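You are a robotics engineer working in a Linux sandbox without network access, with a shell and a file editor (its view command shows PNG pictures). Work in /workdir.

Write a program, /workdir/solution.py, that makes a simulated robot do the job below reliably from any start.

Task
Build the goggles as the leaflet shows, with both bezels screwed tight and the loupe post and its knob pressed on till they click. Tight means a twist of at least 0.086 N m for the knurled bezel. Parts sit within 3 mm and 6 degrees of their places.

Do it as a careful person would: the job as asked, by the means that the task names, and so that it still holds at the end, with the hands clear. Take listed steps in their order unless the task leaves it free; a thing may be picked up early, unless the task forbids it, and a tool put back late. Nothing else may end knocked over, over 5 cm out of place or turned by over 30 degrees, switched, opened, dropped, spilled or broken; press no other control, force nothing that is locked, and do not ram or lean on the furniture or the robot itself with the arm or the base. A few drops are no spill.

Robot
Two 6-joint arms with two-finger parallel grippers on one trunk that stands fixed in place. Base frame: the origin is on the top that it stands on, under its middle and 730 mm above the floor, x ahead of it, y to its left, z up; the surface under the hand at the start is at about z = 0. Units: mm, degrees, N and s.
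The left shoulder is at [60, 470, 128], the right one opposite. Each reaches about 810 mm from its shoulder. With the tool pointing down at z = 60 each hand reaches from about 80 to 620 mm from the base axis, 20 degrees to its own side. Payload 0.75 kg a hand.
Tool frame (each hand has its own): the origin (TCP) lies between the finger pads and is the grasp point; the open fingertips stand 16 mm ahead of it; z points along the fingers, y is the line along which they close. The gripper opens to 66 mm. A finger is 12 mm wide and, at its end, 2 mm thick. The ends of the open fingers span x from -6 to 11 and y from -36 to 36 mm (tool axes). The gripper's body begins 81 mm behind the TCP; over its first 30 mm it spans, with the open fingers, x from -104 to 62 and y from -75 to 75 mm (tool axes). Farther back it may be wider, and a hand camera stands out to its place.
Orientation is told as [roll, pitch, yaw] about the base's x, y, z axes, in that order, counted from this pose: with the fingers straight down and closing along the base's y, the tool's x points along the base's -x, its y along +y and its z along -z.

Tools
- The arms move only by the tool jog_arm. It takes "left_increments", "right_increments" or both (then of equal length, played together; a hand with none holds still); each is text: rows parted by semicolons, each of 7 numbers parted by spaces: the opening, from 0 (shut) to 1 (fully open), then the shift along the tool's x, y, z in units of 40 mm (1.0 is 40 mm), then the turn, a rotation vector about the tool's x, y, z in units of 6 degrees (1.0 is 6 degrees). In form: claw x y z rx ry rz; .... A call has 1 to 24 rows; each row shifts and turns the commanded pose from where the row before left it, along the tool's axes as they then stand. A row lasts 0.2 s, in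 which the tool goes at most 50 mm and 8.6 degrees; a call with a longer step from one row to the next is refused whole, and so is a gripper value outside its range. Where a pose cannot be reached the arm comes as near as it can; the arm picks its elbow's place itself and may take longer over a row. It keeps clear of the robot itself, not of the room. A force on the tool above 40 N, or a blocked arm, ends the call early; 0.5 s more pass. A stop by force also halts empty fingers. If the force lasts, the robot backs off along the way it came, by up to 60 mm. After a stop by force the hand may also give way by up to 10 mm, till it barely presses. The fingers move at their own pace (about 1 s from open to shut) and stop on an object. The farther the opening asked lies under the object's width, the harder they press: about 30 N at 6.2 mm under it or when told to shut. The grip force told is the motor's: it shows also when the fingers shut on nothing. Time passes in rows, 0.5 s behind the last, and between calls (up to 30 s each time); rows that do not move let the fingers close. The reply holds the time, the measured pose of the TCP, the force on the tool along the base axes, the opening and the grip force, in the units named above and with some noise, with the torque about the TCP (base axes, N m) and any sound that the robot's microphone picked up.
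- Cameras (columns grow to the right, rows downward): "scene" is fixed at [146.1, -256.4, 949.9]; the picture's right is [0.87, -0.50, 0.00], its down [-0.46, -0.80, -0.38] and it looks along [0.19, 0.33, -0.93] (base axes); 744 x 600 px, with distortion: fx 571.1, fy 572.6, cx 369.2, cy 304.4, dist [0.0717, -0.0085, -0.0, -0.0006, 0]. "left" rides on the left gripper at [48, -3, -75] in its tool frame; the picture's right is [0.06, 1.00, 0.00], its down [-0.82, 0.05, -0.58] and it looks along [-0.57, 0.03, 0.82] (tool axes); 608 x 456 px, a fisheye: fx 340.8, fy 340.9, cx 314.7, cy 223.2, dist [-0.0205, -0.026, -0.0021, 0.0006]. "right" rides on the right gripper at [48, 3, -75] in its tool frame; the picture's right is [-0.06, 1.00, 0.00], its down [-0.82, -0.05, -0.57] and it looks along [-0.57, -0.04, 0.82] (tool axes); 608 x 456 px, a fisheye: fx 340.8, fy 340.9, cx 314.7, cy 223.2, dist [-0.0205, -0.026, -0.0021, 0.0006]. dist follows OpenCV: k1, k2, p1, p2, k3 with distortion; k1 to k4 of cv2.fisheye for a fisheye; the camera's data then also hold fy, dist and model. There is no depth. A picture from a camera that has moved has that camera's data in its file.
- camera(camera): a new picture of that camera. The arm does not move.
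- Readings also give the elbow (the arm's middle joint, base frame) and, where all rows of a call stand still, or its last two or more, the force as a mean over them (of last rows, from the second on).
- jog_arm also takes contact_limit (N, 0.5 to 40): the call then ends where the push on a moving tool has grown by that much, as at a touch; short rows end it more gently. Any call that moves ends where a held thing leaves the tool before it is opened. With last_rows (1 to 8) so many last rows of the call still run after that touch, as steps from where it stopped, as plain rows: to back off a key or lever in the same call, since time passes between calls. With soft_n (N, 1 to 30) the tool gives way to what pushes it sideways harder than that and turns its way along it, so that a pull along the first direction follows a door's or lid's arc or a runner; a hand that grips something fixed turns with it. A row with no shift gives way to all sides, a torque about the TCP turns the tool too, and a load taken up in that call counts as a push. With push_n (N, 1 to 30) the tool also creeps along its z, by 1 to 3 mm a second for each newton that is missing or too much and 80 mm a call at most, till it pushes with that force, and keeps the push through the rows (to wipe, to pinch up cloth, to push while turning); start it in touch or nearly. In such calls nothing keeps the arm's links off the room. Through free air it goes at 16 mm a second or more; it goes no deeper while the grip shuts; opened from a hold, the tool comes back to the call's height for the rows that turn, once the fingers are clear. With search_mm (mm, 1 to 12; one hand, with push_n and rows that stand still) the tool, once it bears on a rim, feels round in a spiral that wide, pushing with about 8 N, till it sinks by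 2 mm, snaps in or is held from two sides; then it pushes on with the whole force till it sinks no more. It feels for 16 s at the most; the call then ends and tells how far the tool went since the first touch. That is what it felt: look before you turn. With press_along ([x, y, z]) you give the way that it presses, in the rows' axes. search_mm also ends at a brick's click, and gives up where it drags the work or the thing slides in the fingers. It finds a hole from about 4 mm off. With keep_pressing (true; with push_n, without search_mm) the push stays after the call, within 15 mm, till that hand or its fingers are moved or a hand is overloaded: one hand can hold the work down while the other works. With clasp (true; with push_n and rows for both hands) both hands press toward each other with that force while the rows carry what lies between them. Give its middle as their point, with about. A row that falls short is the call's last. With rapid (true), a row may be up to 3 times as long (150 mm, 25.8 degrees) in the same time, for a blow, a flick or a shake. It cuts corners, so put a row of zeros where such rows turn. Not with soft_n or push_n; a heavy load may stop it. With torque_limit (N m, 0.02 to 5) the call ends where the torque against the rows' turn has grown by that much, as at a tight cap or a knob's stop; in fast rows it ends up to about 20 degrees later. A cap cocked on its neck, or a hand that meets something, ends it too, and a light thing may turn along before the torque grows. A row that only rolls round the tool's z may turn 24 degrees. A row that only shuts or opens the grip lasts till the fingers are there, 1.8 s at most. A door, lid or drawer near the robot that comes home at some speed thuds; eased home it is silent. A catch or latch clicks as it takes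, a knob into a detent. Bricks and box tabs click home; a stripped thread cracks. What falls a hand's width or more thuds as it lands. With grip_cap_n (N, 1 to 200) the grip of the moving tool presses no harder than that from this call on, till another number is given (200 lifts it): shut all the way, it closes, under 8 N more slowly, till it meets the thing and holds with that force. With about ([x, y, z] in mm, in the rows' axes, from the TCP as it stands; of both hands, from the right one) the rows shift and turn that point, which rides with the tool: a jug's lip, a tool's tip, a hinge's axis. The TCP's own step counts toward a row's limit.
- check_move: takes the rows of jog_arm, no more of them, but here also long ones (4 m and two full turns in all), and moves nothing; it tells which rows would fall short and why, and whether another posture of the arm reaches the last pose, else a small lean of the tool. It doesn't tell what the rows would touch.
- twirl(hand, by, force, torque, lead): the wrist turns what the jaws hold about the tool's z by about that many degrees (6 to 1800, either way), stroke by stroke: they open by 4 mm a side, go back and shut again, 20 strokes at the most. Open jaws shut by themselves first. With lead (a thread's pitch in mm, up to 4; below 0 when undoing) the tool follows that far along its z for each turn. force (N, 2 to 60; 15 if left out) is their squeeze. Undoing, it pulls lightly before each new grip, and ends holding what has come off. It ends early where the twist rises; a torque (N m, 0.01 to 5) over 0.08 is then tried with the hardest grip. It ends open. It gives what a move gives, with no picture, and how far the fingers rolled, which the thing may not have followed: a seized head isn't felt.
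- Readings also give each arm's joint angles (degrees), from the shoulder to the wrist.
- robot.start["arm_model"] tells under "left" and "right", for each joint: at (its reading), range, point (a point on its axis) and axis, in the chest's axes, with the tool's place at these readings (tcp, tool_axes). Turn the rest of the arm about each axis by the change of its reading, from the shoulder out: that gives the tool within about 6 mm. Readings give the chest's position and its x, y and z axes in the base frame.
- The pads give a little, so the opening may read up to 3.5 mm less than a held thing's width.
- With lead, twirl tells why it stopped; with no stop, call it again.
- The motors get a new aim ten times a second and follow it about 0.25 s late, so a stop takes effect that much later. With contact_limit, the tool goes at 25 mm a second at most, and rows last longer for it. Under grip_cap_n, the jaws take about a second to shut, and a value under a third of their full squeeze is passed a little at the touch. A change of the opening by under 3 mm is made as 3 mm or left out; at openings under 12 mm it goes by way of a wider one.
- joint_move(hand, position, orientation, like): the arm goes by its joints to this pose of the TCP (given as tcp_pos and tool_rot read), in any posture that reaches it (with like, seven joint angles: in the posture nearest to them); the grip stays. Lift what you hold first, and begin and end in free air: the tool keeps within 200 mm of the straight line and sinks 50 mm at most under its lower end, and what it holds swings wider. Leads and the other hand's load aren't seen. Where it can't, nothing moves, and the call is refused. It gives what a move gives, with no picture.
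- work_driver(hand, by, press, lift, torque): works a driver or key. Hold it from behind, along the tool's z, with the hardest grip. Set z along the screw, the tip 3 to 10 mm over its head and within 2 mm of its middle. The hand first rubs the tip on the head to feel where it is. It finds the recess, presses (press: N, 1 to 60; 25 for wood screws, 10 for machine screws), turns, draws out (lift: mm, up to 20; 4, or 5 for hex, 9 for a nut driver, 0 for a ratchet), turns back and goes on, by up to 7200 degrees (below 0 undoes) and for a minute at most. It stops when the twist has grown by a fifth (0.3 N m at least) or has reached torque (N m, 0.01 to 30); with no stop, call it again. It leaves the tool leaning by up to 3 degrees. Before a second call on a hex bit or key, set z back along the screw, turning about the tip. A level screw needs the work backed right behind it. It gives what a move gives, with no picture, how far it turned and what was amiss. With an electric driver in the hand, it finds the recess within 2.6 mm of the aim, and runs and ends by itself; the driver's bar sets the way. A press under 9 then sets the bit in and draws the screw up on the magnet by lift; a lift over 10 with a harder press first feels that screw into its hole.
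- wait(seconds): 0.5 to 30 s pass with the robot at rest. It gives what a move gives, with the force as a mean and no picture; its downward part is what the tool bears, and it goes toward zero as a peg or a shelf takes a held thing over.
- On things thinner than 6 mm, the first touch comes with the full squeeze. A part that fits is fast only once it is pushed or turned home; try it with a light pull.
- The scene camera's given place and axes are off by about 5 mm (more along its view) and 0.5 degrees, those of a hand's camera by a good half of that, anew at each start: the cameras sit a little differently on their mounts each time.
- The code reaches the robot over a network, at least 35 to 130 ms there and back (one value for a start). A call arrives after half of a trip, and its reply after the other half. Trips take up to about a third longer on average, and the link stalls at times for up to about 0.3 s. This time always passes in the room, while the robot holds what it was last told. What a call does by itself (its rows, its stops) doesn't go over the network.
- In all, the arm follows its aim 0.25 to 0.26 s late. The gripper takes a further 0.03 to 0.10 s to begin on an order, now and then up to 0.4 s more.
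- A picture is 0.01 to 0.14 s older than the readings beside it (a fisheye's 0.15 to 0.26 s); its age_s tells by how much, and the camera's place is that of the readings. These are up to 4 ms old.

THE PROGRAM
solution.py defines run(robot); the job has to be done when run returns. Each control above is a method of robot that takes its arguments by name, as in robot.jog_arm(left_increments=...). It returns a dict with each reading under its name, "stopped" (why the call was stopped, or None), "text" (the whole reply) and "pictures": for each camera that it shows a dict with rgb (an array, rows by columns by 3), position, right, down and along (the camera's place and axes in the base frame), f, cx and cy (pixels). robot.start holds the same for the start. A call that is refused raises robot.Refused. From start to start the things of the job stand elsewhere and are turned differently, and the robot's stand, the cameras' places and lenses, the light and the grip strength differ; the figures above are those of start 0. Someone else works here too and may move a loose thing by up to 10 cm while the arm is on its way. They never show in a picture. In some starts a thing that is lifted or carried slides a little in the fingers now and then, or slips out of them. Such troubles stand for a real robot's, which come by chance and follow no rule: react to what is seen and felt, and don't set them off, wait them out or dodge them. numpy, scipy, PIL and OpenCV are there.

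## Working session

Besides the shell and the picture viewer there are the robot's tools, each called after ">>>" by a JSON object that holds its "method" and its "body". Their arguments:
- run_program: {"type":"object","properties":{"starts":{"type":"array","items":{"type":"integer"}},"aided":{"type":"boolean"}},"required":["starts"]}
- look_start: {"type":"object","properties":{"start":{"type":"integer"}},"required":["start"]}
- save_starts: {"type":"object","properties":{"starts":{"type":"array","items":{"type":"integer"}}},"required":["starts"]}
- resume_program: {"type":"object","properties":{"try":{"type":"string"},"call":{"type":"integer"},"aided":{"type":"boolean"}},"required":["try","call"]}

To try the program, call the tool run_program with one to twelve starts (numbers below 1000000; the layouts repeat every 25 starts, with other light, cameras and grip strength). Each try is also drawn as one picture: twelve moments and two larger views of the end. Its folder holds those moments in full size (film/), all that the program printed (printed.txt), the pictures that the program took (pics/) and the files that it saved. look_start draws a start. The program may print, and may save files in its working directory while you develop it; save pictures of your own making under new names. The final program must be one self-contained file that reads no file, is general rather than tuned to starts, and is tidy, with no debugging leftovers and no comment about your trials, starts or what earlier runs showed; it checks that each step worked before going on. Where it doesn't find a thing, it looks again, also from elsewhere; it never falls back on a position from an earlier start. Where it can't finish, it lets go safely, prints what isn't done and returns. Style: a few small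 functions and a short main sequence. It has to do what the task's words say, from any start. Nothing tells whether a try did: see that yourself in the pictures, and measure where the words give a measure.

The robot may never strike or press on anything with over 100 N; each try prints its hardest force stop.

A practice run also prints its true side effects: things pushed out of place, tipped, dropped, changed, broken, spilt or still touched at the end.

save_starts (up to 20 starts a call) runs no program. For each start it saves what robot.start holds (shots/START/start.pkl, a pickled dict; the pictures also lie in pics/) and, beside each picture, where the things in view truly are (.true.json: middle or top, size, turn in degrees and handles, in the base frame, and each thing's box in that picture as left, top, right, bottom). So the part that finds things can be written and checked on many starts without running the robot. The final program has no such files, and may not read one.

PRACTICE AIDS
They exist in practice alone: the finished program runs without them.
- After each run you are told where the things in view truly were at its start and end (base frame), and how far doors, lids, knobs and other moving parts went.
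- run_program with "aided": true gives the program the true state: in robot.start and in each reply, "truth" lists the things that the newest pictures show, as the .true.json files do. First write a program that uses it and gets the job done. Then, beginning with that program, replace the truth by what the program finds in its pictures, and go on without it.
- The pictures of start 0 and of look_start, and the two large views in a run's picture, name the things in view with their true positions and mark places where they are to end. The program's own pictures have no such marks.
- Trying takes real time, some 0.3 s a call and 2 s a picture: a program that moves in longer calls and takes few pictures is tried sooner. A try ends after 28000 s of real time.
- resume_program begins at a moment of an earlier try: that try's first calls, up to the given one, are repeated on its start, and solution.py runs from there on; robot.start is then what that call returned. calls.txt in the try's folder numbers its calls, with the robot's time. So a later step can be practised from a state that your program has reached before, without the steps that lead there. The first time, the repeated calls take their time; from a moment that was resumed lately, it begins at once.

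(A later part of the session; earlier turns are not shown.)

```bash
cd /workdir; cat src/30_vision.py src/40_world.py
```

```text
# ---------------------------------------------------------------- fitting shapes to pictures

SIGHT = 400


def finger_lines(width):
    """Each finger's far edge, tip and outer edge, in the tool's frame."""
    corners = np.array([(-17.8, 4.37, -29.8), (-1.67, 0, 16.1), (8.93, 0, 16.1), (8.23, 1.72, 16.1), (14.24, 14.78, -13.9)])
    return [(corners[[i, i + 1]] + (0, width / 2, 0)) * (1, side, 1) for side in (1, -1) for i in (0, 1, 3)]


class View:
    """A hand camera's picture with the arm's readings at that moment."""

    def __init__(self, picture, arm, joints, width):
        self.arm, self.joints, self.width = arm, joints, width
        self.focal = np.array([picture["f"], picture["fy"]])
        self.middle = np.array([picture["cx"], picture["cy"]])
        self.distortion = np.r_[np.array(picture["dist"])[::-1], 1]
        self.rgb = cv2.GaussianBlur(picture["rgb"].astype(np.float32), (0, 0), 0.8)
        light = 2 * cv2.GaussianBlur(self.rgb.mean(2), (0, 0), 8)[..., None] + 50
        self.slopes = [cv2.Sobel(self.rgb, cv2.CV_32F, *order, ksize=1) / light for order in ((1, 0), (0, 1))]
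        self.strengths = None

    def camera(self):
        return self.arm.camera(self.joints)

    def pixels(self, points):
        """Where points, given in the camera's frame, lie in the picture."""
        off_axis = np.hypot(points[..., 0], points[..., 1]) + 1e-9
        angle = np.minimum(np.arctan2(off_axis, points[..., 2]), 1.3)
        bent = angle * np.polyval(self.distortion, angle * angle) / off_axis
        return points[..., :2] * bent[..., None] * self.focal + self.middle

    def frames(self, points):
        pixels = self.pixels(points)
        inside = ((pixels > 5) & (pixels < np.array(self.rgb.shape[1::-1]) - 6)).all(-1)
        return inside & (norm(pixels - self.middle, axis=-1) < 0.98 * self.focal[0])

    def shows(self, points):
        """Which points lie in the picture and clear of the fingers."""
        free = self.frames(points)
        lines = place(inv(self.arm.mount), np.array(finger_lines(self.width)))
        for finger in (lines[:3], lines[3:]):
            sides = unit(np.cross(finger[:, 0], finger[:, 1]))
            sides *= np.sign(sides @ finger.mean((0, 1)))[:, None]
            free &= (unit(points) @ sides.T).min(-1) < -0.006
        return free

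    def normals(self, points, tangents):
        along = unit(self.pixels(points + 0.1 * tangents) - self.pixels(points))
        return np.c_[-along[:, 1], along[:, 0]]

    def nearest_edges(self, pixels, normals, reach):
        """How far along each normal the likeliest edge lies, and how clear it is."""
        half = max(3, int(2.5 * reach)) + 1
        steps = np.arange(-half, half + 0.1, 0.5)
        path = (pixels[:, None] + steps[:, None] * normals[:, None]).astype(np.float32)
        gx, gy = (cv2.remap(slope, path, None, cv2.INTER_CUBIC) for slope in self.slopes)
        nx, ny = normals.T[:, :, None, None]
        across, along = norm(gx * nx + gy * ny, axis=-1), norm(gy * nx - gx * ny, axis=-1)
        before, here, after = across[:, :-2], across[:, 1:-1], across[:, 2:]
        peak = (here > before) & (here >= after) & (here > 1.5 * along[:, 1:-1])
        offsets = steps[1:-1] + 0.25 * peak * (before - after) / np.minimum(before - 2 * here + after, -1e-9)
        weights = peak * clarity(here) * np.exp(-0.5 * (offsets / reach) ** 2)
        best = np.arange(len(pixels)), weights.argmax(1)
        return offsets[best], weights[best]

    def edge_strength(self, pixels, normals):
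        """How clear an edge with each normal lies within a pixel of these places."""
        if self.strengths is None:
            angles = np.arange(8) * np.pi / 8
            across = [norm(self.slopes[0] * np.cos(a) + self.slopes[1] * np.sin(a), axis=-1) for a in angles]
            self.strengths = np.array([
                cv2.dilate(np.uint8(255 * clarity(across[k]) * (across[k] > 2 * across[k - 4]) * ridge(across[k], a)),
                           np.ones((3, 3))) for k, a in enumerate(angles)])
        kind = np.rint(np.arctan2(normals[:, 1], normals[:, 0]) * 8 / np.pi).astype(int) % 8
        column, row = np.moveaxis(np.clip(pixels + 0.5, 0, np.array(self.rgb.shape[1::-1]) - 1).astype(int), -1, 0)
        return self.strengths[kind, row, column] / 255

    def colours(self, points):
        """The logarithms of red and of blue over green at those points that show."""
        column, row = np.rint(self.pixels(points[self.shows(points)])).astype(int).T
        logs = np.log(self.rgb[row, column] + 10)
        return logs[:, [0, 2]] - logs[:, [1]]

    def contrast(self):
        """How much each pixel differs in colour or brightness from its wider surroundings, from 0 to 1."""
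        small = np.uint8(cv2.resize(self.rgb, None, fx=0.25, fy=0.25, interpolation=cv2.INTER_AREA))
        ground = cv2.resize(cv2.medianBlur(small, 35), self.rgb.shape[1::-1])
        logs = np.log((self.rgb + 10) / (ground + 10.0))
        return np.minimum(np.ptp(logs, axis=2) / 0.3 + abs(logs.mean(2)) / 1.5, 1)


def clarity(slope):
    return slope ** 2 / (slope ** 2 + 0.04 ** 2)


def ridge(image, angle):
    """Where image is no lower than its two neighbours in that direction."""
    step = np.rint([np.sin(angle), np.cos(angle)]).astype(int)
    return (image >= np.roll(image, step, (0, 1))) & (image >= np.roll(image, -step, (0, 1)))


def outline(view, shape, seen, cover):
    """The shape's edge points that show, in its own and the camera's frame, and their normals."""
    eye = inv(seen)[:3, 3]
    points, tangents = shape.edges(eye)
    spots = place(seen, points)
    keep = view.shows(spots) if shape.bodies else view.frames(spots)
    if cover:
        keep &= ~cover.hides(points, eye)
    return points[keep], spots[keep], view.normals(spots[keep], tangents[keep] @ seen[:3, :3].T)


def match(view, shape, seen, reach, cover=None):
    """Compares the shape at the pose seen (camera's frame) with the picture's edges.

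    Gives the information on the pose, the pull on it, and the weight of each edge point.
    """
    points, spots, normals = outline(view, shape, seen, cover)
    if len(points) < 10:
        return np.zeros((6, 6)), np.zeros(6), np.zeros(0)
    pixels = view.pixels(spots)
    offsets, weights = view.nearest_edges(pixels, normals, reach)
    slope = np.stack([((view.pixels(spots + 0.01 * axis) - pixels) * normals).sum(1) * 100
                      for axis in seen[:3, :3].T], 1)
    slope = np.c_[slope, np.radians(np.cross(points, slope))]
    weighted = slope.T * weights * 300 / (len(points) + 50)
    return weighted @ slope, weighted @ offsets, weights


def shows_through(sights, shape, found, behind, where):
    """How clearly those edges of the shape behind (at the pose where) show that the shape found should hide."""
    weights = []
    for view, camera in sights:
        points, spots, normals = outline(view, behind, inv(camera) @ where, None)
        hidden = shape.hides(place(inv(found) @ where, points), place(inv(found), camera[:3, 3]))
        if hidden.any():
            weights.extend(view.nearest_edges(view.pixels(spots[hidden]), normals[hidden], 1)[1])
    return np.sum(weights) / (len(weights) + 30 * len(sights))


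def fit(sights, shape, guess, spread, cover=None, reaches=(3, 2, 1.5, 1, 1)):
    """The pose near guess that suits all sights (view, camera pose), and a score from 0 to 1."""
    found, prior = guess, np.diag(1 / np.square(spread, dtype=float))
    for reach in reaches:
        matches = [match(view, shape, inv(camera) @ found, reach, cover) for view, camera in sights]
        information, pull = (sum(m[k] for m in matches) for k in (0, 1))
        found = found @ shift(*np.linalg.solve(information + prior, pull + prior @ gap(found, guess)))
    weights = np.concatenate([m[2] for m in matches])
    return found, weights.sum() / (len(weights) + 10)


def rate(view, shape, seen, moves, cover=None):
    """Rough scores of the shape at the pose seen, shifted by each move along its own axes."""
    _, spots, normals = outline(view, shape, seen, cover)
    scores, best = np.zeros(len(moves)), np.arange(len(moves))
    for count in (25, 120):
        every = len(spots) // count + 1
        pixels = view.pixels(np.float32(spots[::every] + (moves[best] @ seen[:3, :3].T)[:, None]))
        scores[best] = view.edge_strength(pixels, normals[::every]).sum(1) / (len(spots[::every]) + 10)
        best = np.argsort(-scores)[:100]
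    return scores


def grid(half, step):
    """Points spaced by step that reach half, one number for each axis, to both sides."""
    return np.stack(np.meshgrid(*(np.arange(-(h // step), h // step + 1) * step for h in half)), -1).reshape(-1, 3)


def track(sights, shape, guesses, half, spread, cover=None, starts=1):
    """The shape's pose within about half (the sights' x, y, z) of one of the guesses, and its score."""
    moves = grid(half, norm(guesses[0][:3, 3] - sights[0][1][:3, 3]) / 190)
    peaks = []
    for guess in guesses:
        scores = np.mean([rate(view, shape, inv(camera) @ guess, moves @ guess[:3, :3], cover) for view, camera in sights], 0)
        scores -= 0.02 * norm(moves, axis=1) / (max(half) + 1)
        for _ in range(starts):
            best = scores.argmax()
            peaks.append((scores[best], pose(moves[best]) @ guess))
            scores[norm(moves - moves[best], axis=1) < 1.5] = 0
    peaks.sort(key=lambda peak: -peak[0])
    return max((fit(sights, shape, start, spread, cover) for _, start in peaks[:starts]), key=lambda result: result[1])


def track_turn(sights, shape, guess, limit, half, spread, cover=None, starts=1):
    """Like track, for a shape that may have turned by up to limit; of two like matches, the lesser turn wins."""
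    angles = range(-limit, limit + 1, 3) if shape.period else [0]
    tracks = [track(sights, shape, [guess @ shift(rz=angle)], half, spread, cover, starts) for angle in angles]
    return max(tracks, key=lambda result: result[1] - 0.006 * abs(gap(guess, result[0])[5]))


def turns(shape, guess):
    """All the ways that the shape may be turned at that place."""
    return [guess @ shift(rz=angle) for angle in np.arange(0, shape.period or 1, 4)]


def scan(view, shape, centre, half, count):
    """The likeliest places of the upright shape within half (x, y) of centre."""
    to_camera, peaks = inv(view.camera()), []
    for tile in centre + grid((half[0] + 20, half[1] + 20, 0), 44):
        seen = to_camera @ pose(tile)
        if norm(seen[:3, 3]) < SIGHT and view.frames(seen[:3, 3]):
            moves = grid((23, 23, 0), norm(seen[:3, 3]) / 190)
            scores = rate(view, shape, seen, moves)
            peaks.append((scores.max(), tile + moves[scores.argmax()]))
    return [pose(spot) for spot in distinct([peak for peak in peaks if peak[0] > 0.25], count)]


def distinct(rated, count, apart=10, points=np.asarray):
    """The best of these (score, place) whose points lie apart."""
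    spots = []
    for _, spot in sorted(rated, key=lambda item: -item[0]):
        if len(spots) < count and all(norm(points(spot) - points(other)) > apart for other in spots):
            spots.append(spot)
    return spots
# ---------------------------------------------------------------- the arms' true geometry

JOINTS = [0, 1, 3, 4, 5, 6]
DOWN = np.diag([-1.0, 1, -1])
ERROR_SPREAD = np.r_[5, 5, 2, 0.3, 0.4, 0.3, 1, 0.7, 0.7, 2.5, 2.5, 2.5, [0.6] * 3, [0.3] * 3]


def twists(axes, points):
    """How a degree about each axis moves the base's origin, and turns it."""
    return np.c_[np.radians(np.cross(points, axes)), axes]


def free_twists(frame):
    return np.vstack([np.c_[frame[:3, :3].T, np.zeros((3, 3))], twists(frame[:3, :3].T, frame[:3, 3])])


def effect(moves, frame):
    """What these twists do to a pose, in its own axes: one column for each."""
    shifts = moves[:, :3] + np.radians(np.cross(moves[:, 3:], frame[:3, 3]))
    return np.vstack([frame[:3, :3].T @ shifts.T, frame[:3, :3].T @ moves[:, 3:].T])


class Linkage:
    """An arm's geometry, with the errors of its foot, its joints and its flange."""

    def __init__(self, start, hand):
        model = start["arm_model"][hand]
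        chest = pose(start["chest position"], np.transpose(start["chest axes"]))
        self.hand, self.side = hand, 1 if hand == "left" else -1
        self.axes = unit(np.array(model["axis"])[JOINTS] @ chest[:3, :3].T)
        self.points = place(chest, np.array(model["point"])[JOINTS])
        self.home, self.limits = np.array(model["at"])[JOINTS], np.array(model["range"])[JOINTS]
        self.home_tool = chest @ pose(model["tcp"], Rotation.from_matrix(np.transpose(model["tool_axes"])).as_matrix())
        self.errors = np.zeros(18)
        along = unit(np.array([-0.572, 0.033 * self.side, 0.82]))
        down = unit(np.cross(along, (0.06 * self.side, 1, 0)))
        self.mount = pose((47.5, -3 * self.side, -75.3), np.c_[np.cross(down, along), down, along])

    def chain(self, joints, errors):
        """The tool's pose, and the twists of the foot, the joints and the flange."""
        foot = link = shift(*errors[:6])
        axes, points = [], []
        for axis, point, angle in zip(self.axes, self.points, joints - self.home + errors[6:12]):
            axes.append(link[:3, :3] @ axis)
            points.append(place(link, point))
            link = link @ pose(point) @ shift(0, 0, 0, *axis * angle) @ pose(-point)
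        tool = link @ self.home_tool @ shift(*errors[12:])
        return tool, np.vstack([free_twists(foot), twists(np.array(axes), np.array(points)), free_twists(tool)])

    def tool(self, joints):
        return self.chain(joints, self.errors)[0]

    def camera(self, joints):
        return self.tool(joints) @ self.mount

    def told(self, joints):
        """The tool's pose as the robot's readings and orders have it."""
        return self.chain(joints, np.zeros(18))[0]

    def solve(self, goal, joints, errors=None):
        """Joint angles near these that bring the tool to goal, or None."""
        for _ in range(30):
            tool, moves = self.chain(joints, self.errors if errors is None else errors)
            miss = gap(tool, goal)
            if norm(miss) < 0.005:
                return joints
            step = np.linalg.lstsq(effect(moves[6:12], tool), miss, rcond=1e-4)[0]
            joints = joints + step / max(1, abs(step).max() / 25)
        return None

    def read(self, reply):
        """The joint angles of a reply, refined by its finer reading of the tool's pose."""
        turn = Rotation.from_euler("xyz", reply[self.hand + "_tool_rot"], degrees=True).as_matrix()
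        coarse = np.array(reply[self.hand + "_joint angles"])[JOINTS]
        fine = self.solve(pose(reply[self.hand + "_tcp_pos"], turn @ DOWN), coarse, np.zeros(18))
        return coarse if fine is None else fine

    def find_mount(self, views):
        """Finds the camera's true place on the hand from the fingers' edges."""
        fingers, nominal = Shape(lines=finger_lines(views[0].width)), self.mount
        found, score = track([(view, nominal) for view in views], fingers, [np.eye(4)], (9, 9, 9), [5, 5, 5, 1, 1, 1], starts=6)
        self.mount = inv(found) @ nominal
        return score


class Landmark:
    """A thing's pose for as long as nobody touches it, with what is known of it beforehand."""

    def __init__(self, guess, spread):
        self.pose = self.guess = guess
        self.spread, self.sightings = np.array(spread, float), []

    def add(self, view, shape, seen, cover=None):
        """Notes where the view alone, free of all that was known, has the thing (camera's frame)."""
        information, pull, _ = match(view, shape, seen, 1, cover)
        seen = seen @ shift(*np.linalg.solve(information + 0.01 * np.eye(6), pull))
        blur = np.diag([0.25, 0.25, 0.25, 0.15, 0.15, 0.15]) ** 2
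        self.sightings.append((view.arm, view.joints, seen, inv(inv(information + 1e-6 * np.eye(6)) + blur)))


def calibrate(arms, landmarks, rounds=3):
    """Adjusts the arms' errors and the landmarks' poses till all sightings agree."""
    size = 18 * len(arms) + 6 * len(landmarks)
    for _ in range(rounds):
        spread = np.r_[np.tile(ERROR_SPREAD, len(arms)), np.ravel([mark.spread for mark in landmarks])]
        normal = np.diag(spread ** -2)
        pull = normal @ np.concatenate([-arm.errors for arm in arms] + [gap(m.pose, m.guess) for m in landmarks])
        for number, mark in enumerate(landmarks):
            for arm, joints, seen, information in mark.sightings:
                tool, moves = arm.chain(joints, arm.errors)
                miss = gap(mark.pose, tool @ arm.mount @ seen)
                slope = np.c_[-effect(moves, mark.pose), np.eye(6)]
                index = np.r_[18 * arms.index(arm) + np.arange(18), size - 6 * (len(landmarks) - number) + np.arange(6)]
                weighted = slope.T @ information / np.sqrt(1 + miss @ information @ miss / 10)
                normal[np.ix_(index, index)] += weighted @ slope
                pull[index] += weighted @ miss
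        step = np.linalg.solve(normal, pull)
        for arm, change in zip(arms, step[:18 * len(arms)].reshape(-1, 18)):
            arm.errors = arm.errors + change
        for mark, change in zip(landmarks, step[18 * len(arms):].reshape(-1, 6)):
            mark.pose = mark.pose @ shift(*change)
```

```bash
cd /workdir; cat src/50_arm.py src/60_parts.py
```

```text
# ---------------------------------------------------------------- moving an arm

REACH, WIDEST, SAFE_HEIGHT = 600, 66, 140
SAG = np.array([0, 1.1, 0.45, 0, 0, 0])
FRICTION = np.array([0.15, 0.95, 0.2, 0.1, 0.1, 0.1])


def hand_pose(position, yaw=0, tilt=0):
    """The tool's pose: fingers down, then leaning away from the camera by tilt."""
    return shift(*position, rz=yaw) @ pose(rotation=DOWN) @ shift(ry=-tilt)


class Arm(Linkage):
    """Moves one arm by its true geometry, allowing for the sag and friction of its joints."""

    def __init__(self, robot, hand):
        super().__init__(robot.start, hand)
        self.robot, self.opening, self.heard = robot, WIDEST, ""
        self.held = None            # the pose, in the tool's frame, of the part last taken
        self.take(robot.start)
        self.order = self.joints - SAG

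    def take(self, reply):
        self.joints, self.stopped = self.read(reply), reply.get("stopped")
        self.width, self.load = reply[self.hand + "_gripper_width"], reply[self.hand + "_contact_force"][2]
        self.twist = reply[self.hand + "_moment"][2]
        self.heard += str(reply.get("heard") or "")
        if self.stopped:
            self.order = self.joints

    def call(self, name, **arguments):
        try:
            self.take(getattr(self.robot, name)(**arguments))
        except self.robot.Refused as refusal:
            raise Trouble(f"the {self.hand} arm refused a move: {refusal}")
        if self.stopped and "torque_limit" not in arguments:
            raise Trouble(self.stopped)

    def now(self):
        return self.tool(self.joints)

    def jog(self, steps, **options):
        rows = [" ".join(f"{value:.5f}" for value in (self.opening / WIDEST, *step / [40, 40, 40, 6, 6, 6])) for step in steps]
        self.call("jog_arm", **{self.hand + "_increments": "; ".join(rows)}, **options)

    def send(self, orders, **options):
        """Plays joint orders as rows of steps of the tool."""
        path = [self.order]
        for order in orders:
            step = gap(self.told(path[-1]), self.told(order))
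            path.extend(np.linspace(path[-1], order, int(max(norm(step[:3]) / 45, norm(step[3:]) / 8)) + 2)[1:])
        while len(path) > 1:
            part, path = path[:25], path[24:]
            self.order = part[-1]
            self.jog([gap(self.told(a), self.told(b)) for a, b in zip(part, part[1:])], **options)

    def command(self, order):
        """Sets the joints' order outright."""
        goal = self.told(order)
        angles = Rotation.from_matrix(goal[:3, :3] @ DOWN).as_euler("xyz", degrees=True)
        self.order = order
        self.call("joint_move", hand=self.hand, position=goal[:3, 3].tolist(), orientation=angles.tolist(),
                  like=np.insert(order, 2, 0).tolist())

    def unload(self):
        """Stays in place, but presses on nothing."""
        self.command(self.joints - SAG)

    def bearing(self, point):
        return np.degrees(np.arctan2(point[1] - self.points[1, 1], point[0] - self.points[1, 0]))

    def posture(self, goal):
        """The joint angles for a pose of the tool, elbow up, or None if it is out of reach."""
        wrist = place(goal, np.array([0, 0, -200]))
        if norm(wrist - self.points[1]) > REACH:
            return None
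        bearing = self.bearing(wrist)
        joints = self.solve(goal, np.array([-bearing, 20, 65, 0, 90, heading(goal) + 180 - bearing]) * [self.side, 1, 1, 1, 1, self.side])
        if joints is None or (abs(wrap(joints) - self.limits.mean(1)) > np.ptp(self.limits, axis=1) / 2 - 4).any():
            return None
        return wrap(joints)

    def near(self, goal):
        """The goal, drawn toward the shoulder till it is within reach, if that helps."""
        inward = unit((self.points[1] - goal[:3, 3]) * (1, 1, 0))
        drawn = (pose(distance * inward) @ goal for distance in range(0, 200, 10))
        return next((tool for tool in drawn if self.posture(tool) is not None), goal)

    def joints_for(self, goal):
        joints = self.posture(goal)
        return give_up(f"the {self.hand} arm cannot reach there") if joints is None else joints

    def jump(self, goal):
        """Goes by the joints, through free air, as near to goal as it gets."""
        joints = self.joints_for(self.near(goal))
        self.command(joints - SAG + FRICTION * np.sign(joints - self.joints))

    def glide(self, goal, pace=30):
        """Moves the tool along a straight line, by pace a row; going down, it waits till it has stopped."""
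        start, end, origin = self.joints, self.joints_for(goal), self.now()[:3, 3]
        sliding = np.minimum(abs(end - start) / 0.4, 1)
        lead = (1 - sliding) * (self.order - start) + sliding * (FRICTION * np.sign(end - start) - SAG)
        count, orders = int(max(norm(goal[:3, 3] - origin) / pace, abs(end - start)[3:].max() / 6)) + 1, []
        for share in np.arange(1, count + 1) / count:
            between = start + share * (end - start)
            exact = self.solve(pose(origin + share * (goal[:3, 3] - origin), self.tool(between)[:3, :3]), between)
            orders.append(lead + (between if exact is None else exact))
        self.send(orders + orders[-1:] * (3 if goal[2, 3] < origin[2] else 0))

    def rise(self, height, pace=8):
        """Goes straight up to that height of the TCP, as far as it reaches."""
        for climb in np.arange(height - self.now()[2, 3], 3, -10):
            if self.posture(up(self.now(), climb)) is not None:
                return self.glide(up(self.now(), climb), pace)

    def reach(self, goal):
        """Goes up, across and down to goal."""
        self.rise(SAFE_HEIGHT, 20)
        self.jump(up(goal, max(0, SAFE_HEIGHT - goal[2, 3])))
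        self.glide(goal)

    def leverage(self, joints, point):
        """How a degree of the base, the elbow and the wrist shifts a point of the tool."""
        tool, moves = self.chain(joints, self.errors)
        return effect(moves[6:12:2], pose(place(tool, point)))[:3]

    def agility(self, joints):
        """How far a degree of these joints shifts the finger tips in the hardest direction."""
        return norm(self.leverage(joints, (0, 0, 16)), -2)

    def nudge(self, point, step):
        """Shifts a point of the tool by base, elbow and wrist alone, as the shoulder sticks."""
        turn = np.zeros(6)
        turn[::2] = np.linalg.solve(self.leverage(self.joints, point), step)
        self.send([self.order + turn])

    def settle(self, goal, point, across, below, above):
        """Steps till a point of the tool lies where goal has it."""
        for slack in np.linspace(1, 2.5, 60):
            miss = place(goal, point) - place(self.now(), point)
            if self.load > 7 and -2 < miss[2] < 0:
                miss[2] = 0
            if norm(miss[:2]) < across * slack and -above * slack < miss[2] < below * slack:
                return
            if self.load > 14:
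                raise Trouble(f"the {self.hand} hand meets something")
            self.nudge(point, np.r_[0.7 * miss[:2], np.clip(0.5 * miss[2], -2, 3)])
        raise Trouble(f"the {self.hand} arm does not come to its place")

    def lower(self, goal, point):
        """Steps straight down through goal; tells whether the point of the tool got 2 mm beyond it."""
        for _ in range(40):
            miss = place(goal, point) - place(self.now(), point)
            if miss[2] > 2 or self.load > 6:
                break
            centred = norm(miss[:2]) < 0.5 + 0.1 * abs(miss[2])
            self.nudge(point, np.r_[0.7 * miss[:2], -2 * centred])
        return miss[2] > 2

    def grip(self, opening, force=200):
        self.opening = min(opening, WIDEST)
        self.send([self.order], grip_cap_n=force)

    def holds(self):
        return self.opening == 0 and self.width > 2

    def let_go(self):
        """Opens a little and backs off upward."""
        self.grip(self.width + 10)
        self.rise(self.now()[2, 3] + 30)

    def push(self, force, rows=8, **options):
        """Presses straight down."""
        self.send([self.order] * rows, push_n=force, press_along=(-self.now()[2, :3]).tolist(), **options)

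    def roll(self, angle, pace=22, **options):
        """Sets the grip and then turns the wrist, clockwise as seen from the hand, by pace a row."""
        count = int(abs(angle) / pace) + 1
        self.order = self.order - np.eye(6)[5] * self.side * angle
        self.jog(np.outer([0] + [angle / count] * count, np.eye(6)[5]), **options)

    def look(self):
        self.send([self.order])
        picture = self.robot.camera(camera=self.hand)["pictures"][self.hand]
        return View(picture, self, self.joints, self.width)

    def look_from(self, goals):
        """A view from near each of these poses of the tool that is within reach."""
        self.rise(SAFE_HEIGHT, 20)
        views = []
        for goal in map(self.near, goals):
            if self.posture(goal) is not None:
                self.jump(goal)
                views.append(self.look())
        return views

    def park(self):
        home = hand_pose((230, 400 * self.side, 250), -30 * self.side)
        if norm(self.now()[:3, 3] - home[:3, 3]) > 50:
            self.rise(SAFE_HEIGHT, 20)
            self.jump(home)
# ---------------------------------------------------------------- the parts and where they go

TABLE_TOP, BOARD_TOP, PEDESTAL_TOP = LEVELS = 0, 9, 19
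RIM, LUG_TOP, PIN_TOP = 36, 26, 76


@dataclass(eq=False)
class Part:
    """A part, its seat on the frame, and how it is held. Heights count from the foot."""

    name: str
    shape: Shape
    tints: tuple = ()               # its colours against the board's, without and with glare
    seat: np.ndarray = None         # its pose on the frame
    entry: float = 0                # the height at which it meets the frame
    grip: tuple = (0, 0, 0)         # the point to which the finger tips go
    width: float = 0                # its width between the fingers
    level: float = BOARD_TOP        # the height at which it is laid out
    mark: Landmark = None           # where it lies, while it is loose
    lost_at: np.ndarray = None      # where it was last known to be
    sits: np.ndarray = None         # its pose on the frame, once it is there
    checked: bool = False           # whether a picture has shown how it sits now
    fast: bool = False              # whether it has been screwed tight or has clicked

    @property
    def thin(self):
        return self.shape.top < 6

    @property
    def loupe(self):
        return self.shape.period == 360

    @property
    def depth(self):
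        return self.entry - self.seat[2, 3]

    @property
    def opening(self):
        return np.clip(self.width + 12, 24, WIDEST)

    def lose(self, frame):
        self.mark, self.lost_at = None, place(frame, self.shape.middle)

    def miss(self, sits=None):
        """How far the part sits beside and above its seat, how it leans, and how it is turned."""
        sits = self.sits if sits is None else sits
        offset = place(sits, self.grip) - place(self.seat, self.grip)
        turn = wrap(heading(sits) - heading(self.seat), self.shape.period) if self.shape.period else 0
        return norm(offset[:2]), offset[2], lean(sits), turn

    def caught(self, sits):
        """Whether that pose on the frame is near enough to the seat to go on from there."""
        beside, height, slant, turn = self.miss(sits)
        if self.thin:
            return beside < 6 and height < self.depth + 3 and slant < 15
        return beside < 2.5 and height < self.depth + (2 if self.shape is KNOB else -4) and slant < 12 and abs(turn) < 15


def leaflet():
    """The parts in the leaflet's order."""
    def on_post(z, turn):
        return shift(*LUG, z, rz=turn) @ shift(x=-LOUPE_ARM)

    green, orange = ((-1, -0.5), (-0.6, -0.1), (-0.2, 0.2)), ((0.45, -1.15), (0.2, -0.8), (-0.05, -0.45))
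    brass, copper, steel = ((0.06, -0.35),), ((0.28, -0.25),), ((-0.04, 0.1),)
    return [
        Part("green lens", LENS, green, shift(0, CUP_SPAN, 30.3), RIM, (0, 0, 0.7), 47.6, PEDESTAL_TOP),
        Part("orange lens", LENS, orange, shift(0, 0, 30.3), RIM, (0, 0, 0.7), 47.6, PEDESTAL_TOP),
        Part("cog fret", COG_FRET, copper, shift(0, CUP_SPAN, 34.3), RIM, (0, 0, 0.2), 47.4, PEDESTAL_TOP),
        Part("cross fret", CROSS_FRET, steel, shift(0, 0, 34.3), RIM, (0, 0, 0.2), 47.4, PEDESTAL_TOP),
        Part("left bezel", BEZEL, brass, shift(0, CUP_SPAN, 27.7), RIM + 1.3, (0, 0, 3), 59.2),
        Part("right bezel", BEZEL, brass, shift(0, 0, 27.7), RIM + 1.3, (0, 0, 3), 59.2),
        Part("loupe post", POST, steel, shift(*LUG, 14), LUG_TOP, (0, 0, 34), 5.8),
        Part("large loupe", LARGE_LOUPE, brass, on_post(41, -60), PIN_TOP, (LOUPE_ARM, 0, 4.5), 13.7),
        Part("small loupe", SMALL_LOUPE, brass, on_post(53, -135), PIN_TOP, (LOUPE_ARM, 0, 4.5), 13.7),
        Part("knob", KNOB, copper, shift(*LUG, 66), PIN_TOP, (0, 0, 2.5), 16)]
```

```bash
cd /workdir; cat src/65_bench.py src/68_lost.py
```

```text
# ---------------------------------------------------------------- finding things

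STATIONS = [(290, 60, 190, 10, 0), (330, 100, 170, 85, 0), (390, 115, 200, 45, 5), (350, 110, 230, -55, -5),
            (350, 240, 230, 0, -5), (260, 90, 230, -90, -10), (150, 200, 240, 0, -15), (240, 110, 220, 140, 0)]
MIDDLE, EXTENT = (310, 50), (250, 370)
SPOTS = grid((*EXTENT, 0), 4) + (*MIDDLE, 15)
BOARD_FRONT, BOARD_BACK = -123, 208
LOOSE, UPRIGHT = [50, 50, 8, 10, 10, 50], [50, 50, 0.2, 0.1, 0.1, 50]
SURE, LIKELY, CLOSE_BY = 0.6, 0.45, 0.3


def sights(views):
    return [(view, view.camera()) for view in views]


def facing(views, shape, found):
    """The views that show a good share of the shape at that pose."""
    points = [place(inv(view.camera()) @ found, shape.points) for view in views]
    return [view for view, spots in zip(views, points) if norm(spots.mean(0)) < SIGHT and view.shows(spots).mean() > 0.5]


def follow(views, shape, guess, doubt):
    """Each view that shows the shape, with its pose in the camera's frame and its score."""
    guesses = [guess @ shift(rz=angle) for angle in grid((doubt / 3 * bool(shape.period), 0, 0), 3)[:, 0]]
    spread = [5, 5, 0.5 + doubt / 4, *[3 if shape.width > 25 else 1] * 2, 4]
    tracks = [(view, *track(sights([view]), shape, guesses, (doubt, doubt, 0), spread)) for view in facing(views, shape, guess)]
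    gain = 1.35 if shape is POST and lean(guess) > 45 else 1        # lying, its bright pin shows little but a glint
    return sorted(((view, inv(view.camera()) @ found, gain * score) for view, found, score in tracks), key=lambda item: -item[2])


def tint(view, shape, seen):
    """The colour of the shape's upper faces against that of its surroundings."""
    faces = np.vstack([circle(x, y, (r0 + r1) / 2, (z0 + z1) / 2) for x, y, r0, z0, r1, z1 in shape.cones if r0 > r1 + 0.3])
    around = np.vstack([circle(0, 0, radius, 0) for radius in (45, 60, 75)])
    own, rest = (view.colours(place(seen, points)) for points in (faces, around))
    return np.median(own, 0) - np.median(rest, 0) if len(own) and len(rest) else np.zeros(2)


def merit(part, view, seen, score):
    """The score of a match, less what its colour speaks against it."""
    stain = norm(tint(view, part.shape, seen) - part.tints, axis=1).min() if part.tints else 0
    return score - 0.25 * max(0, stain - 0.2)


def examine(part, views, spot, doubt):
    """How well the part matches the thing at spot, and its track in each view."""
    cores = follow(views, part.shape.core(), pose(spot), doubt)[:4]
    if len(cores) < 2:
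        return 0, []
    poses = [view.camera() @ seen for view, seen, _ in cores]
    aligned = [(view, pose(spot - found[:3, 3]) @ view.camera()) for (view, *_), found in zip(cores, poses)]
    guesses = turns(part.shape, pose(spot, poses[0][:3, :3]))
    found, _ = track(aligned[:1 if doubt > 10 else 4], part.shape, guesses, (1.5, 1.5, 0), [2, 2, 1, 3, 3, 4], starts=3)
    return judge(part, views, found, doubt)


def judge(part, views, found, doubt):
    """How well the part matches at about that pose, and its track in each view."""
    tracks = follow(views, part.shape, found, doubt)
    merits = sorted((merit(part, *item) for item in tracks), reverse=True)
    return np.mean(merits[:max(4, len(merits) * 2 // 3)]) if len(merits) > 1 else 0, tracks


def best_of(results):
    return max(results, key=lambda result: result[0], default=(0, []))


def clutter(views):
    """For each of the SPOTS on the table, how much it stands out from its surroundings."""
    total, count = np.zeros((2, len(SPOTS)))
    for view in views:
        points = place(inv(view.camera()), SPOTS)
        shown = view.shows(points) & (norm(points, axis=1) < SIGHT)
        column, row = np.rint(view.pixels(points[shown])).astype(int).T
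        total[shown] += view.contrast()[row, column]
        count += shown
    return np.where(count > 1, total / np.maximum(count, 1), np.nan)


def columns(shape, frame):
    """Upright cylinders (x, y, radius, top) that hold the shape at that pose."""
    rings = np.array([(*place(frame, (x, y, z)), radius) for x, y, profile in shape.bodies for radius, z in profile])
    return list(np.c_[rings[:, :2], rings[:, 3], rings[:, 2] + rings[:, 3] * norm(frame[:2, 2])])


class Bench:
    """The arms, the frame and the parts, with all that the cameras have told of them."""

    def __init__(self, robot):
        self.arms = [Arm(robot, hand) for hand in ("left", "right")]
        self.frame, self.parts = Part("frame", FRAME), leaflet()
        self.marks, self.stands, self.board = [], [], pose((*MIDDLE, BOARD_TOP))
        self.first_clutter = None

    def make_way(self, arm):
        for other in self.arms:
            if other is not arm:
                other.park()

    def approach(self, arm, goal):
        self.make_way(arm)
        arm.reach(goal)

    def tour(self, number=0):
        """Takes pictures all over the table; each number does so from other places."""
        views, stations = [], STATIONS + number * np.array([-30, 25, 0, -25, 0])
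        for arm in self.arms[::-1]:
            self.make_way(arm)
            views += arm.look_from(hand_pose((x, MIDDLE[1] + arm.side * y, z), -arm.side * yaw, tilt)
                                   for x, y, z, yaw, tilt in stations)
        return views

    def survey(self):
        """Finds the frame and the parts, and with them the errors of the arms."""
        views = self.tour()
        for arm in self.arms:
            if arm.find_mount([view for view in views if view.arm is arm][::2]) < 0.6:
                raise Trouble(f"the {arm.hand} camera does not show the fingers")
        if not self.adopt(self.frame, *self.search(self.frame, views, 40)):
            views += self.tour(1)
        self.review(views, 20)
        if not self.adopt(self.frame, *self.search(self.frame, views, 8)):
            raise Trouble("the frame is not to be seen")
        self.board = self.frame.mark.pose
        for doubt in (8, 5):
            for part in sorted(self.parts, key=lambda part: -len(part.shape.points)):
                if not part.mark:
                    self.adopt(part, *self.search(part, views, doubt))
            self.review(views, doubt / 2)
        self.first_clutter = clutter(views)
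        self.stands += [(*part.mark.pose[:2, 3], 13 if part.thin else 9, PEDESTAL_TOP + 1)
                        for part in self.parts if part.mark and (part.thin or part.shape is POST)]
        bezels = [part for part in self.parts if part.shape is BEZEL and part.mark]
        for part, mark in zip(bezels, sorted((part.mark for part in bezels), key=lambda mark: -mark.pose[1, 3])):
            part.mark = mark

    def review(self, views, doubt):
        """Matches all things anew in all views, and fits the arms to them."""
        self.marks = []
        for part in (self.frame, *self.parts):
            if part.mark:
                self.note(part, part.mark.pose, follow(views, part.shape, part.mark.pose, doubt))
                if len(part.mark.sightings) < 2:
                    part.mark = None
        calibrate(self.arms, self.marks, 5)

    def note(self, part, found, tracks=()):
        """Gives the part a new landmark, upright on a known level if it seems to be so."""
        level = BOARD_TOP if part is self.frame else min(LEVELS, key=lambda z: abs(z - found[2, 3]))
        if part is self.frame or abs(level - found[2, 3]) < 3 and lean(found) < (6 if part.shape.width > 25 else 25):
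            part.mark = Landmark(shift(*found[:2, 3], level, rz=heading(found)), UPRIGHT)
        else:
            part.mark = Landmark(found, LOOSE)
        self.marks.append(part.mark)
        for view, seen, score in tracks:
            if score > LIKELY:
                part.mark.add(view, part.shape, seen)

    def search(self, part, views, doubt, levels=None):
        """The upright part's best match all over these views, which may be off by doubt: merit and tracks."""
        core, rated = Part("", part.shape.core(), part.tints), []
        taken = np.array(self.obstacles(part, stands=False) or [(0, 0, 0, 0)])
        for view, level in product(views, levels or [part.level]):
            for guess in scan(view, core.shape, np.r_[MIDDLE, level], EXTENT, 6):
                found, score = fit(sights([view]), core.shape, guess, [5, 5, doubt / 4, 4, 4, 1], reaches=(4, 3, 2, 1, 1))
                free = (norm(taken[:, :2] - found[:2, 3], axis=1) > taken[:, 2] + 3).all()
                if score > LIKELY and free and (inv(self.board) @ found)[0, 3] < BOARD_BACK:
                    rated.append((merit(core, view, inv(view.camera()) @ found, score), found[:3, 3]))
        return best_of(examine(part, views, spot, doubt) for spot in distinct(rated, 5))

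    def adopt(self, part, worth, tracks):
        """Notes the part where these tracks have it, if they are likely enough."""
        if worth > LIKELY:
            mark = Landmark(tracks[0][0].camera() @ tracks[0][1], LOOSE)
            for view, seen, score in tracks:
                if score > LIKELY:
                    mark.add(view, part.shape, seen)
            calibrate(self.arms, self.marks + [mark], 5)
            self.note(part, mark.pose, tracks)
            calibrate(self.arms, self.marks)
        return worth > LIKELY

    def see(self, view, part, cover=None, afresh=True, shape=None):
        """The part's pose from close by; afresh forgets what earlier views have shown."""
        old, shape = part.mark, shape or part.shape
        spread, starts = np.minimum(old.spread * 5, 3), 2 if shape.period else 4
        found, score = track_turn(sights([view]), shape, old.pose, 6, (7, 7, 0), spread, cover, starts)
        if score < CLOSE_BY:
            part.lose(old.pose)
            raise Trouble(f"the {part.name} is not where it was")
        if afresh or norm(gap(old.pose, found)[:2]) > 1.5:
            self.note(part, found if old.spread[3] > 1 else shift(*found[:2, 3], old.pose[2, 3], rz=heading(found)))
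        part.mark.add(view, shape, inv(view.camera()) @ found, cover)
        calibrate(self.arms, self.marks, 2)
        return part.mark.pose

    def seat(self, part, sits, checked=False):
        """Notes where the part sits on the frame; None takes it off."""
        part.sits, part.mark, part.checked = sits, None, checked
        self.frame.shape = self.built()

    def disturb_loupes(self):
        for part in self.parts:
            part.checked = part.checked and not part.loupe

    def floor(self, points):
        """The height of the board, or else of the table, under each point."""
        return np.where(place(inv(self.board), points)[..., 0] > BOARD_FRONT, BOARD_TOP, TABLE_TOP)

    def built(self, but=None):
        """The shape of the frame with the parts that sit on it."""
        return sum((part.shape.at(part.sits) for part in self.parts if part.sits is not None and part is not but), FRAME)

    def obstacles(self, but=None, stands=True):
        """Upright cylinders (x, y, radius, top) round all known things."""
        things = [part for part in (self.frame, *self.parts) if part.mark and part is not but]
        return (self.stands if stands else []) + [c for part in things for c in columns(part.shape, part.mark.pose)]
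# ---------------------------------------------------------------- finding a part that has been moved or has fallen

def grounded(shape, frame, level):
    """The pose, shifted up or down till the shape rests on that level."""
    return up(frame, level - place(frame, shape.hull)[:, 2].min())


def leanings(step, most):
    """Turns that lean an upright axis to all sides, by up to most."""
    return [shift(rz=way) @ shift(ry=slant) for slant in np.linspace(0, most, int(most / step) + 1)
            for way in np.linspace(0, 360, int(1 + 360 / step * np.sin(np.radians(slant))), endpoint=False)]


def tumbled(view, shape, spot, levels):
    """Rated poses near spot of a round shape that lies any way about its origin, on one of these levels."""
    camera, size, peaks = view.camera(), norm(shape.hull, axis=1).max(), []
    moves = grid((36, 36, 0), norm(camera[:3, 3] - spot) / 170)
    for turn, level in product(leanings(6 + 130 / size, 90 if shape.top < 3 else 180), levels):
        guess = grounded(shape, pose(spot) @ turn, level)
        scores = rate(view, shape, inv(camera) @ guess, moves @ guess[:3, :3])
        peaks.append((scores.max(), pose(moves[scores.argmax()]) @ guess))
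    return sorted(peaks, key=lambda peak: -peak[0])[:150]


def can_rest(bench, obstacles, shape, found):
    """Whether the shape at that pose is neither in the air nor inside something."""
    points = place(found, shape.hull)
    height = (points[:, 2] - bench.floor(points)).min()
    return height > -4 and room(points + (0, 0, 9), obstacles) > -4 and (height < 14 or room(points, obstacles) < 6)


def cores(bench, part, views, spot):
    """The likeliest poses of the part's first body near spot, however it lies."""
    middle, obstacles = part.shape.core().middle, bench.obstacles(part)
    core = Part("", part.shape.core().at(pose(-middle)), part.tints)
    levels = [level for level in (42, 62) if room(np.array([(*spot[:2], level)]), [c for c in obstacles if c[3] > level - 8]) < 45]
    rated = []
    for view in views:
        peaks = [(merit(core, view, inv(view.camera()) @ guess, score), guess)
                 for score, guess in tumbled(view, core.shape, spot, [bench.floor(spot), *levels])
                 if can_rest(bench, obstacles, core.shape, guess)]
        for guess in distinct(peaks, 8, points=axis_ends):
            found, _ = track(sights(views), core.shape, [guess], (12, 12, 12), [4, 4, 4, 8, 8, 1], starts=2)
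            found, score = fit(sights(views), core.shape, found, [3, 3, 3, 8, 8, 1])
            if can_rest(bench, obstacles, core.shape, found):
                rated.append((np.mean([merit(core, view, inv(camera) @ found, score) for view, camera in sights(views)]), found))
    return [found @ pose(-middle) for found in distinct(rated, 4, points=axis_ends)]


def axis_ends(frame):
    return place(frame, [(0, 0, 0), (0, 0, 15)])


def whole(part, views, core):
    """The part's pose, given that of its first body; a flat body looks the same from both sides."""
    middle = part.shape.core().middle
    flipped = core @ pose(middle) @ shift(rx=180) @ pose(-middle)
    sides = [core, flipped] if part.loupe else [flipped if part.thin and lean(core) > 90 else core]
    tracks = [track(sights(views), part.shape, turns(part.shape, side), (1.5, 1.5, 1.5), [2, 2, 2, 4, 4, 4], starts=4) for side in sides]
    return max(tracks, key=lambda result: result[1])[0]


def taken(bench, part, point):
    """Whether another part, which this one could be taken for, is known to lie at that point."""
    others = [(other, other.mark.pose) for other in bench.parts if other.mark]
    others += [(other, bench.frame.mark.pose @ other.sits) for other in bench.parts if other.sits is not None and other.shape is part.shape]
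    return any(norm(place(where, other.shape.core().middle) - point) < 6 for other, where in others)


def study(bench, part, views, spot):
    """The part's best match near spot in these close views: merit and tracks."""
    frame, results = bench.frame, []
    for core in cores(bench, part, views, spot):
        if not taken(bench, part, place(core, part.shape.core().middle)):
            found = whole(part, views, core)
            worth, tracks = judge(part, views, found, 2)
            results.append((worth - 0.8 * max(0, shows_through(sights(views), part.shape, found, frame.shape, frame.mark.pose) - 0.3), tracks))
    return best_of(results)


def close_views(bench, spot):
    arm = bench.arms[int(spot[1] < MIDDLE[1] - 30)]
    bench.make_way(arm)
    arm.grip(WIDEST)
    return arm.look_from(hand_pose((*spot[:2], SAFE_HEIGHT - 10), arm.bearing(spot) + turn, 10) @ shift(x=30)
                         for turn in (-135, -45, 45, 135))


def changes(bench, views):
    """The places where these views show most that the first tour did not."""
    rows = len(np.unique(SPOTS[:, 1]))
    more = cv2.GaussianBlur(np.nan_to_num(clutter(views) - bench.first_clutter).reshape(rows, -1), (0, 0), 1.3).ravel()
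    return distinct(zip(more[more > 0.15], SPOTS[more > 0.15]), 4, 45)


def matches(bench, part, number):
    """The part's best match where it was lost, all over the table, where that has changed, and on the frame."""
    if part.lost_at is not None and part is not bench.frame:
        yield study(bench, part, close_views(bench, part.lost_at), part.lost_at)
    views = bench.tour(number)
    if part is bench.frame:
        yield bench.search(part, views, 4)
        return
    bench.note(bench.frame, bench.frame.mark.pose, follow(views, bench.frame.shape, bench.frame.mark.pose, 3))
    yield bench.search(part, views, 4, LEVELS)
    for spot in changes(bench, views) + list(place(bench.frame.mark.pose, [(0, 0, RIM), (0, CUP_SPAN, RIM)])):
        yield study(bench, part, close_views(bench, spot), spot)


def locate(bench, part):
    """Looks for a part whose place is not known, from ever other places."""
    for number in range(3):
        results = []
        for result in matches(bench, part, number):
            results.append(result)
            if result[0] > SURE:
                break
        if bench.adopt(part, *best_of(results)):
            sits = inv(bench.frame.mark.pose) @ part.mark.pose
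            if part is not bench.frame and part.caught(sits):
                bench.seat(part, sits)
            return
    raise Failure(f"the {part.name} is not to be seen")
```

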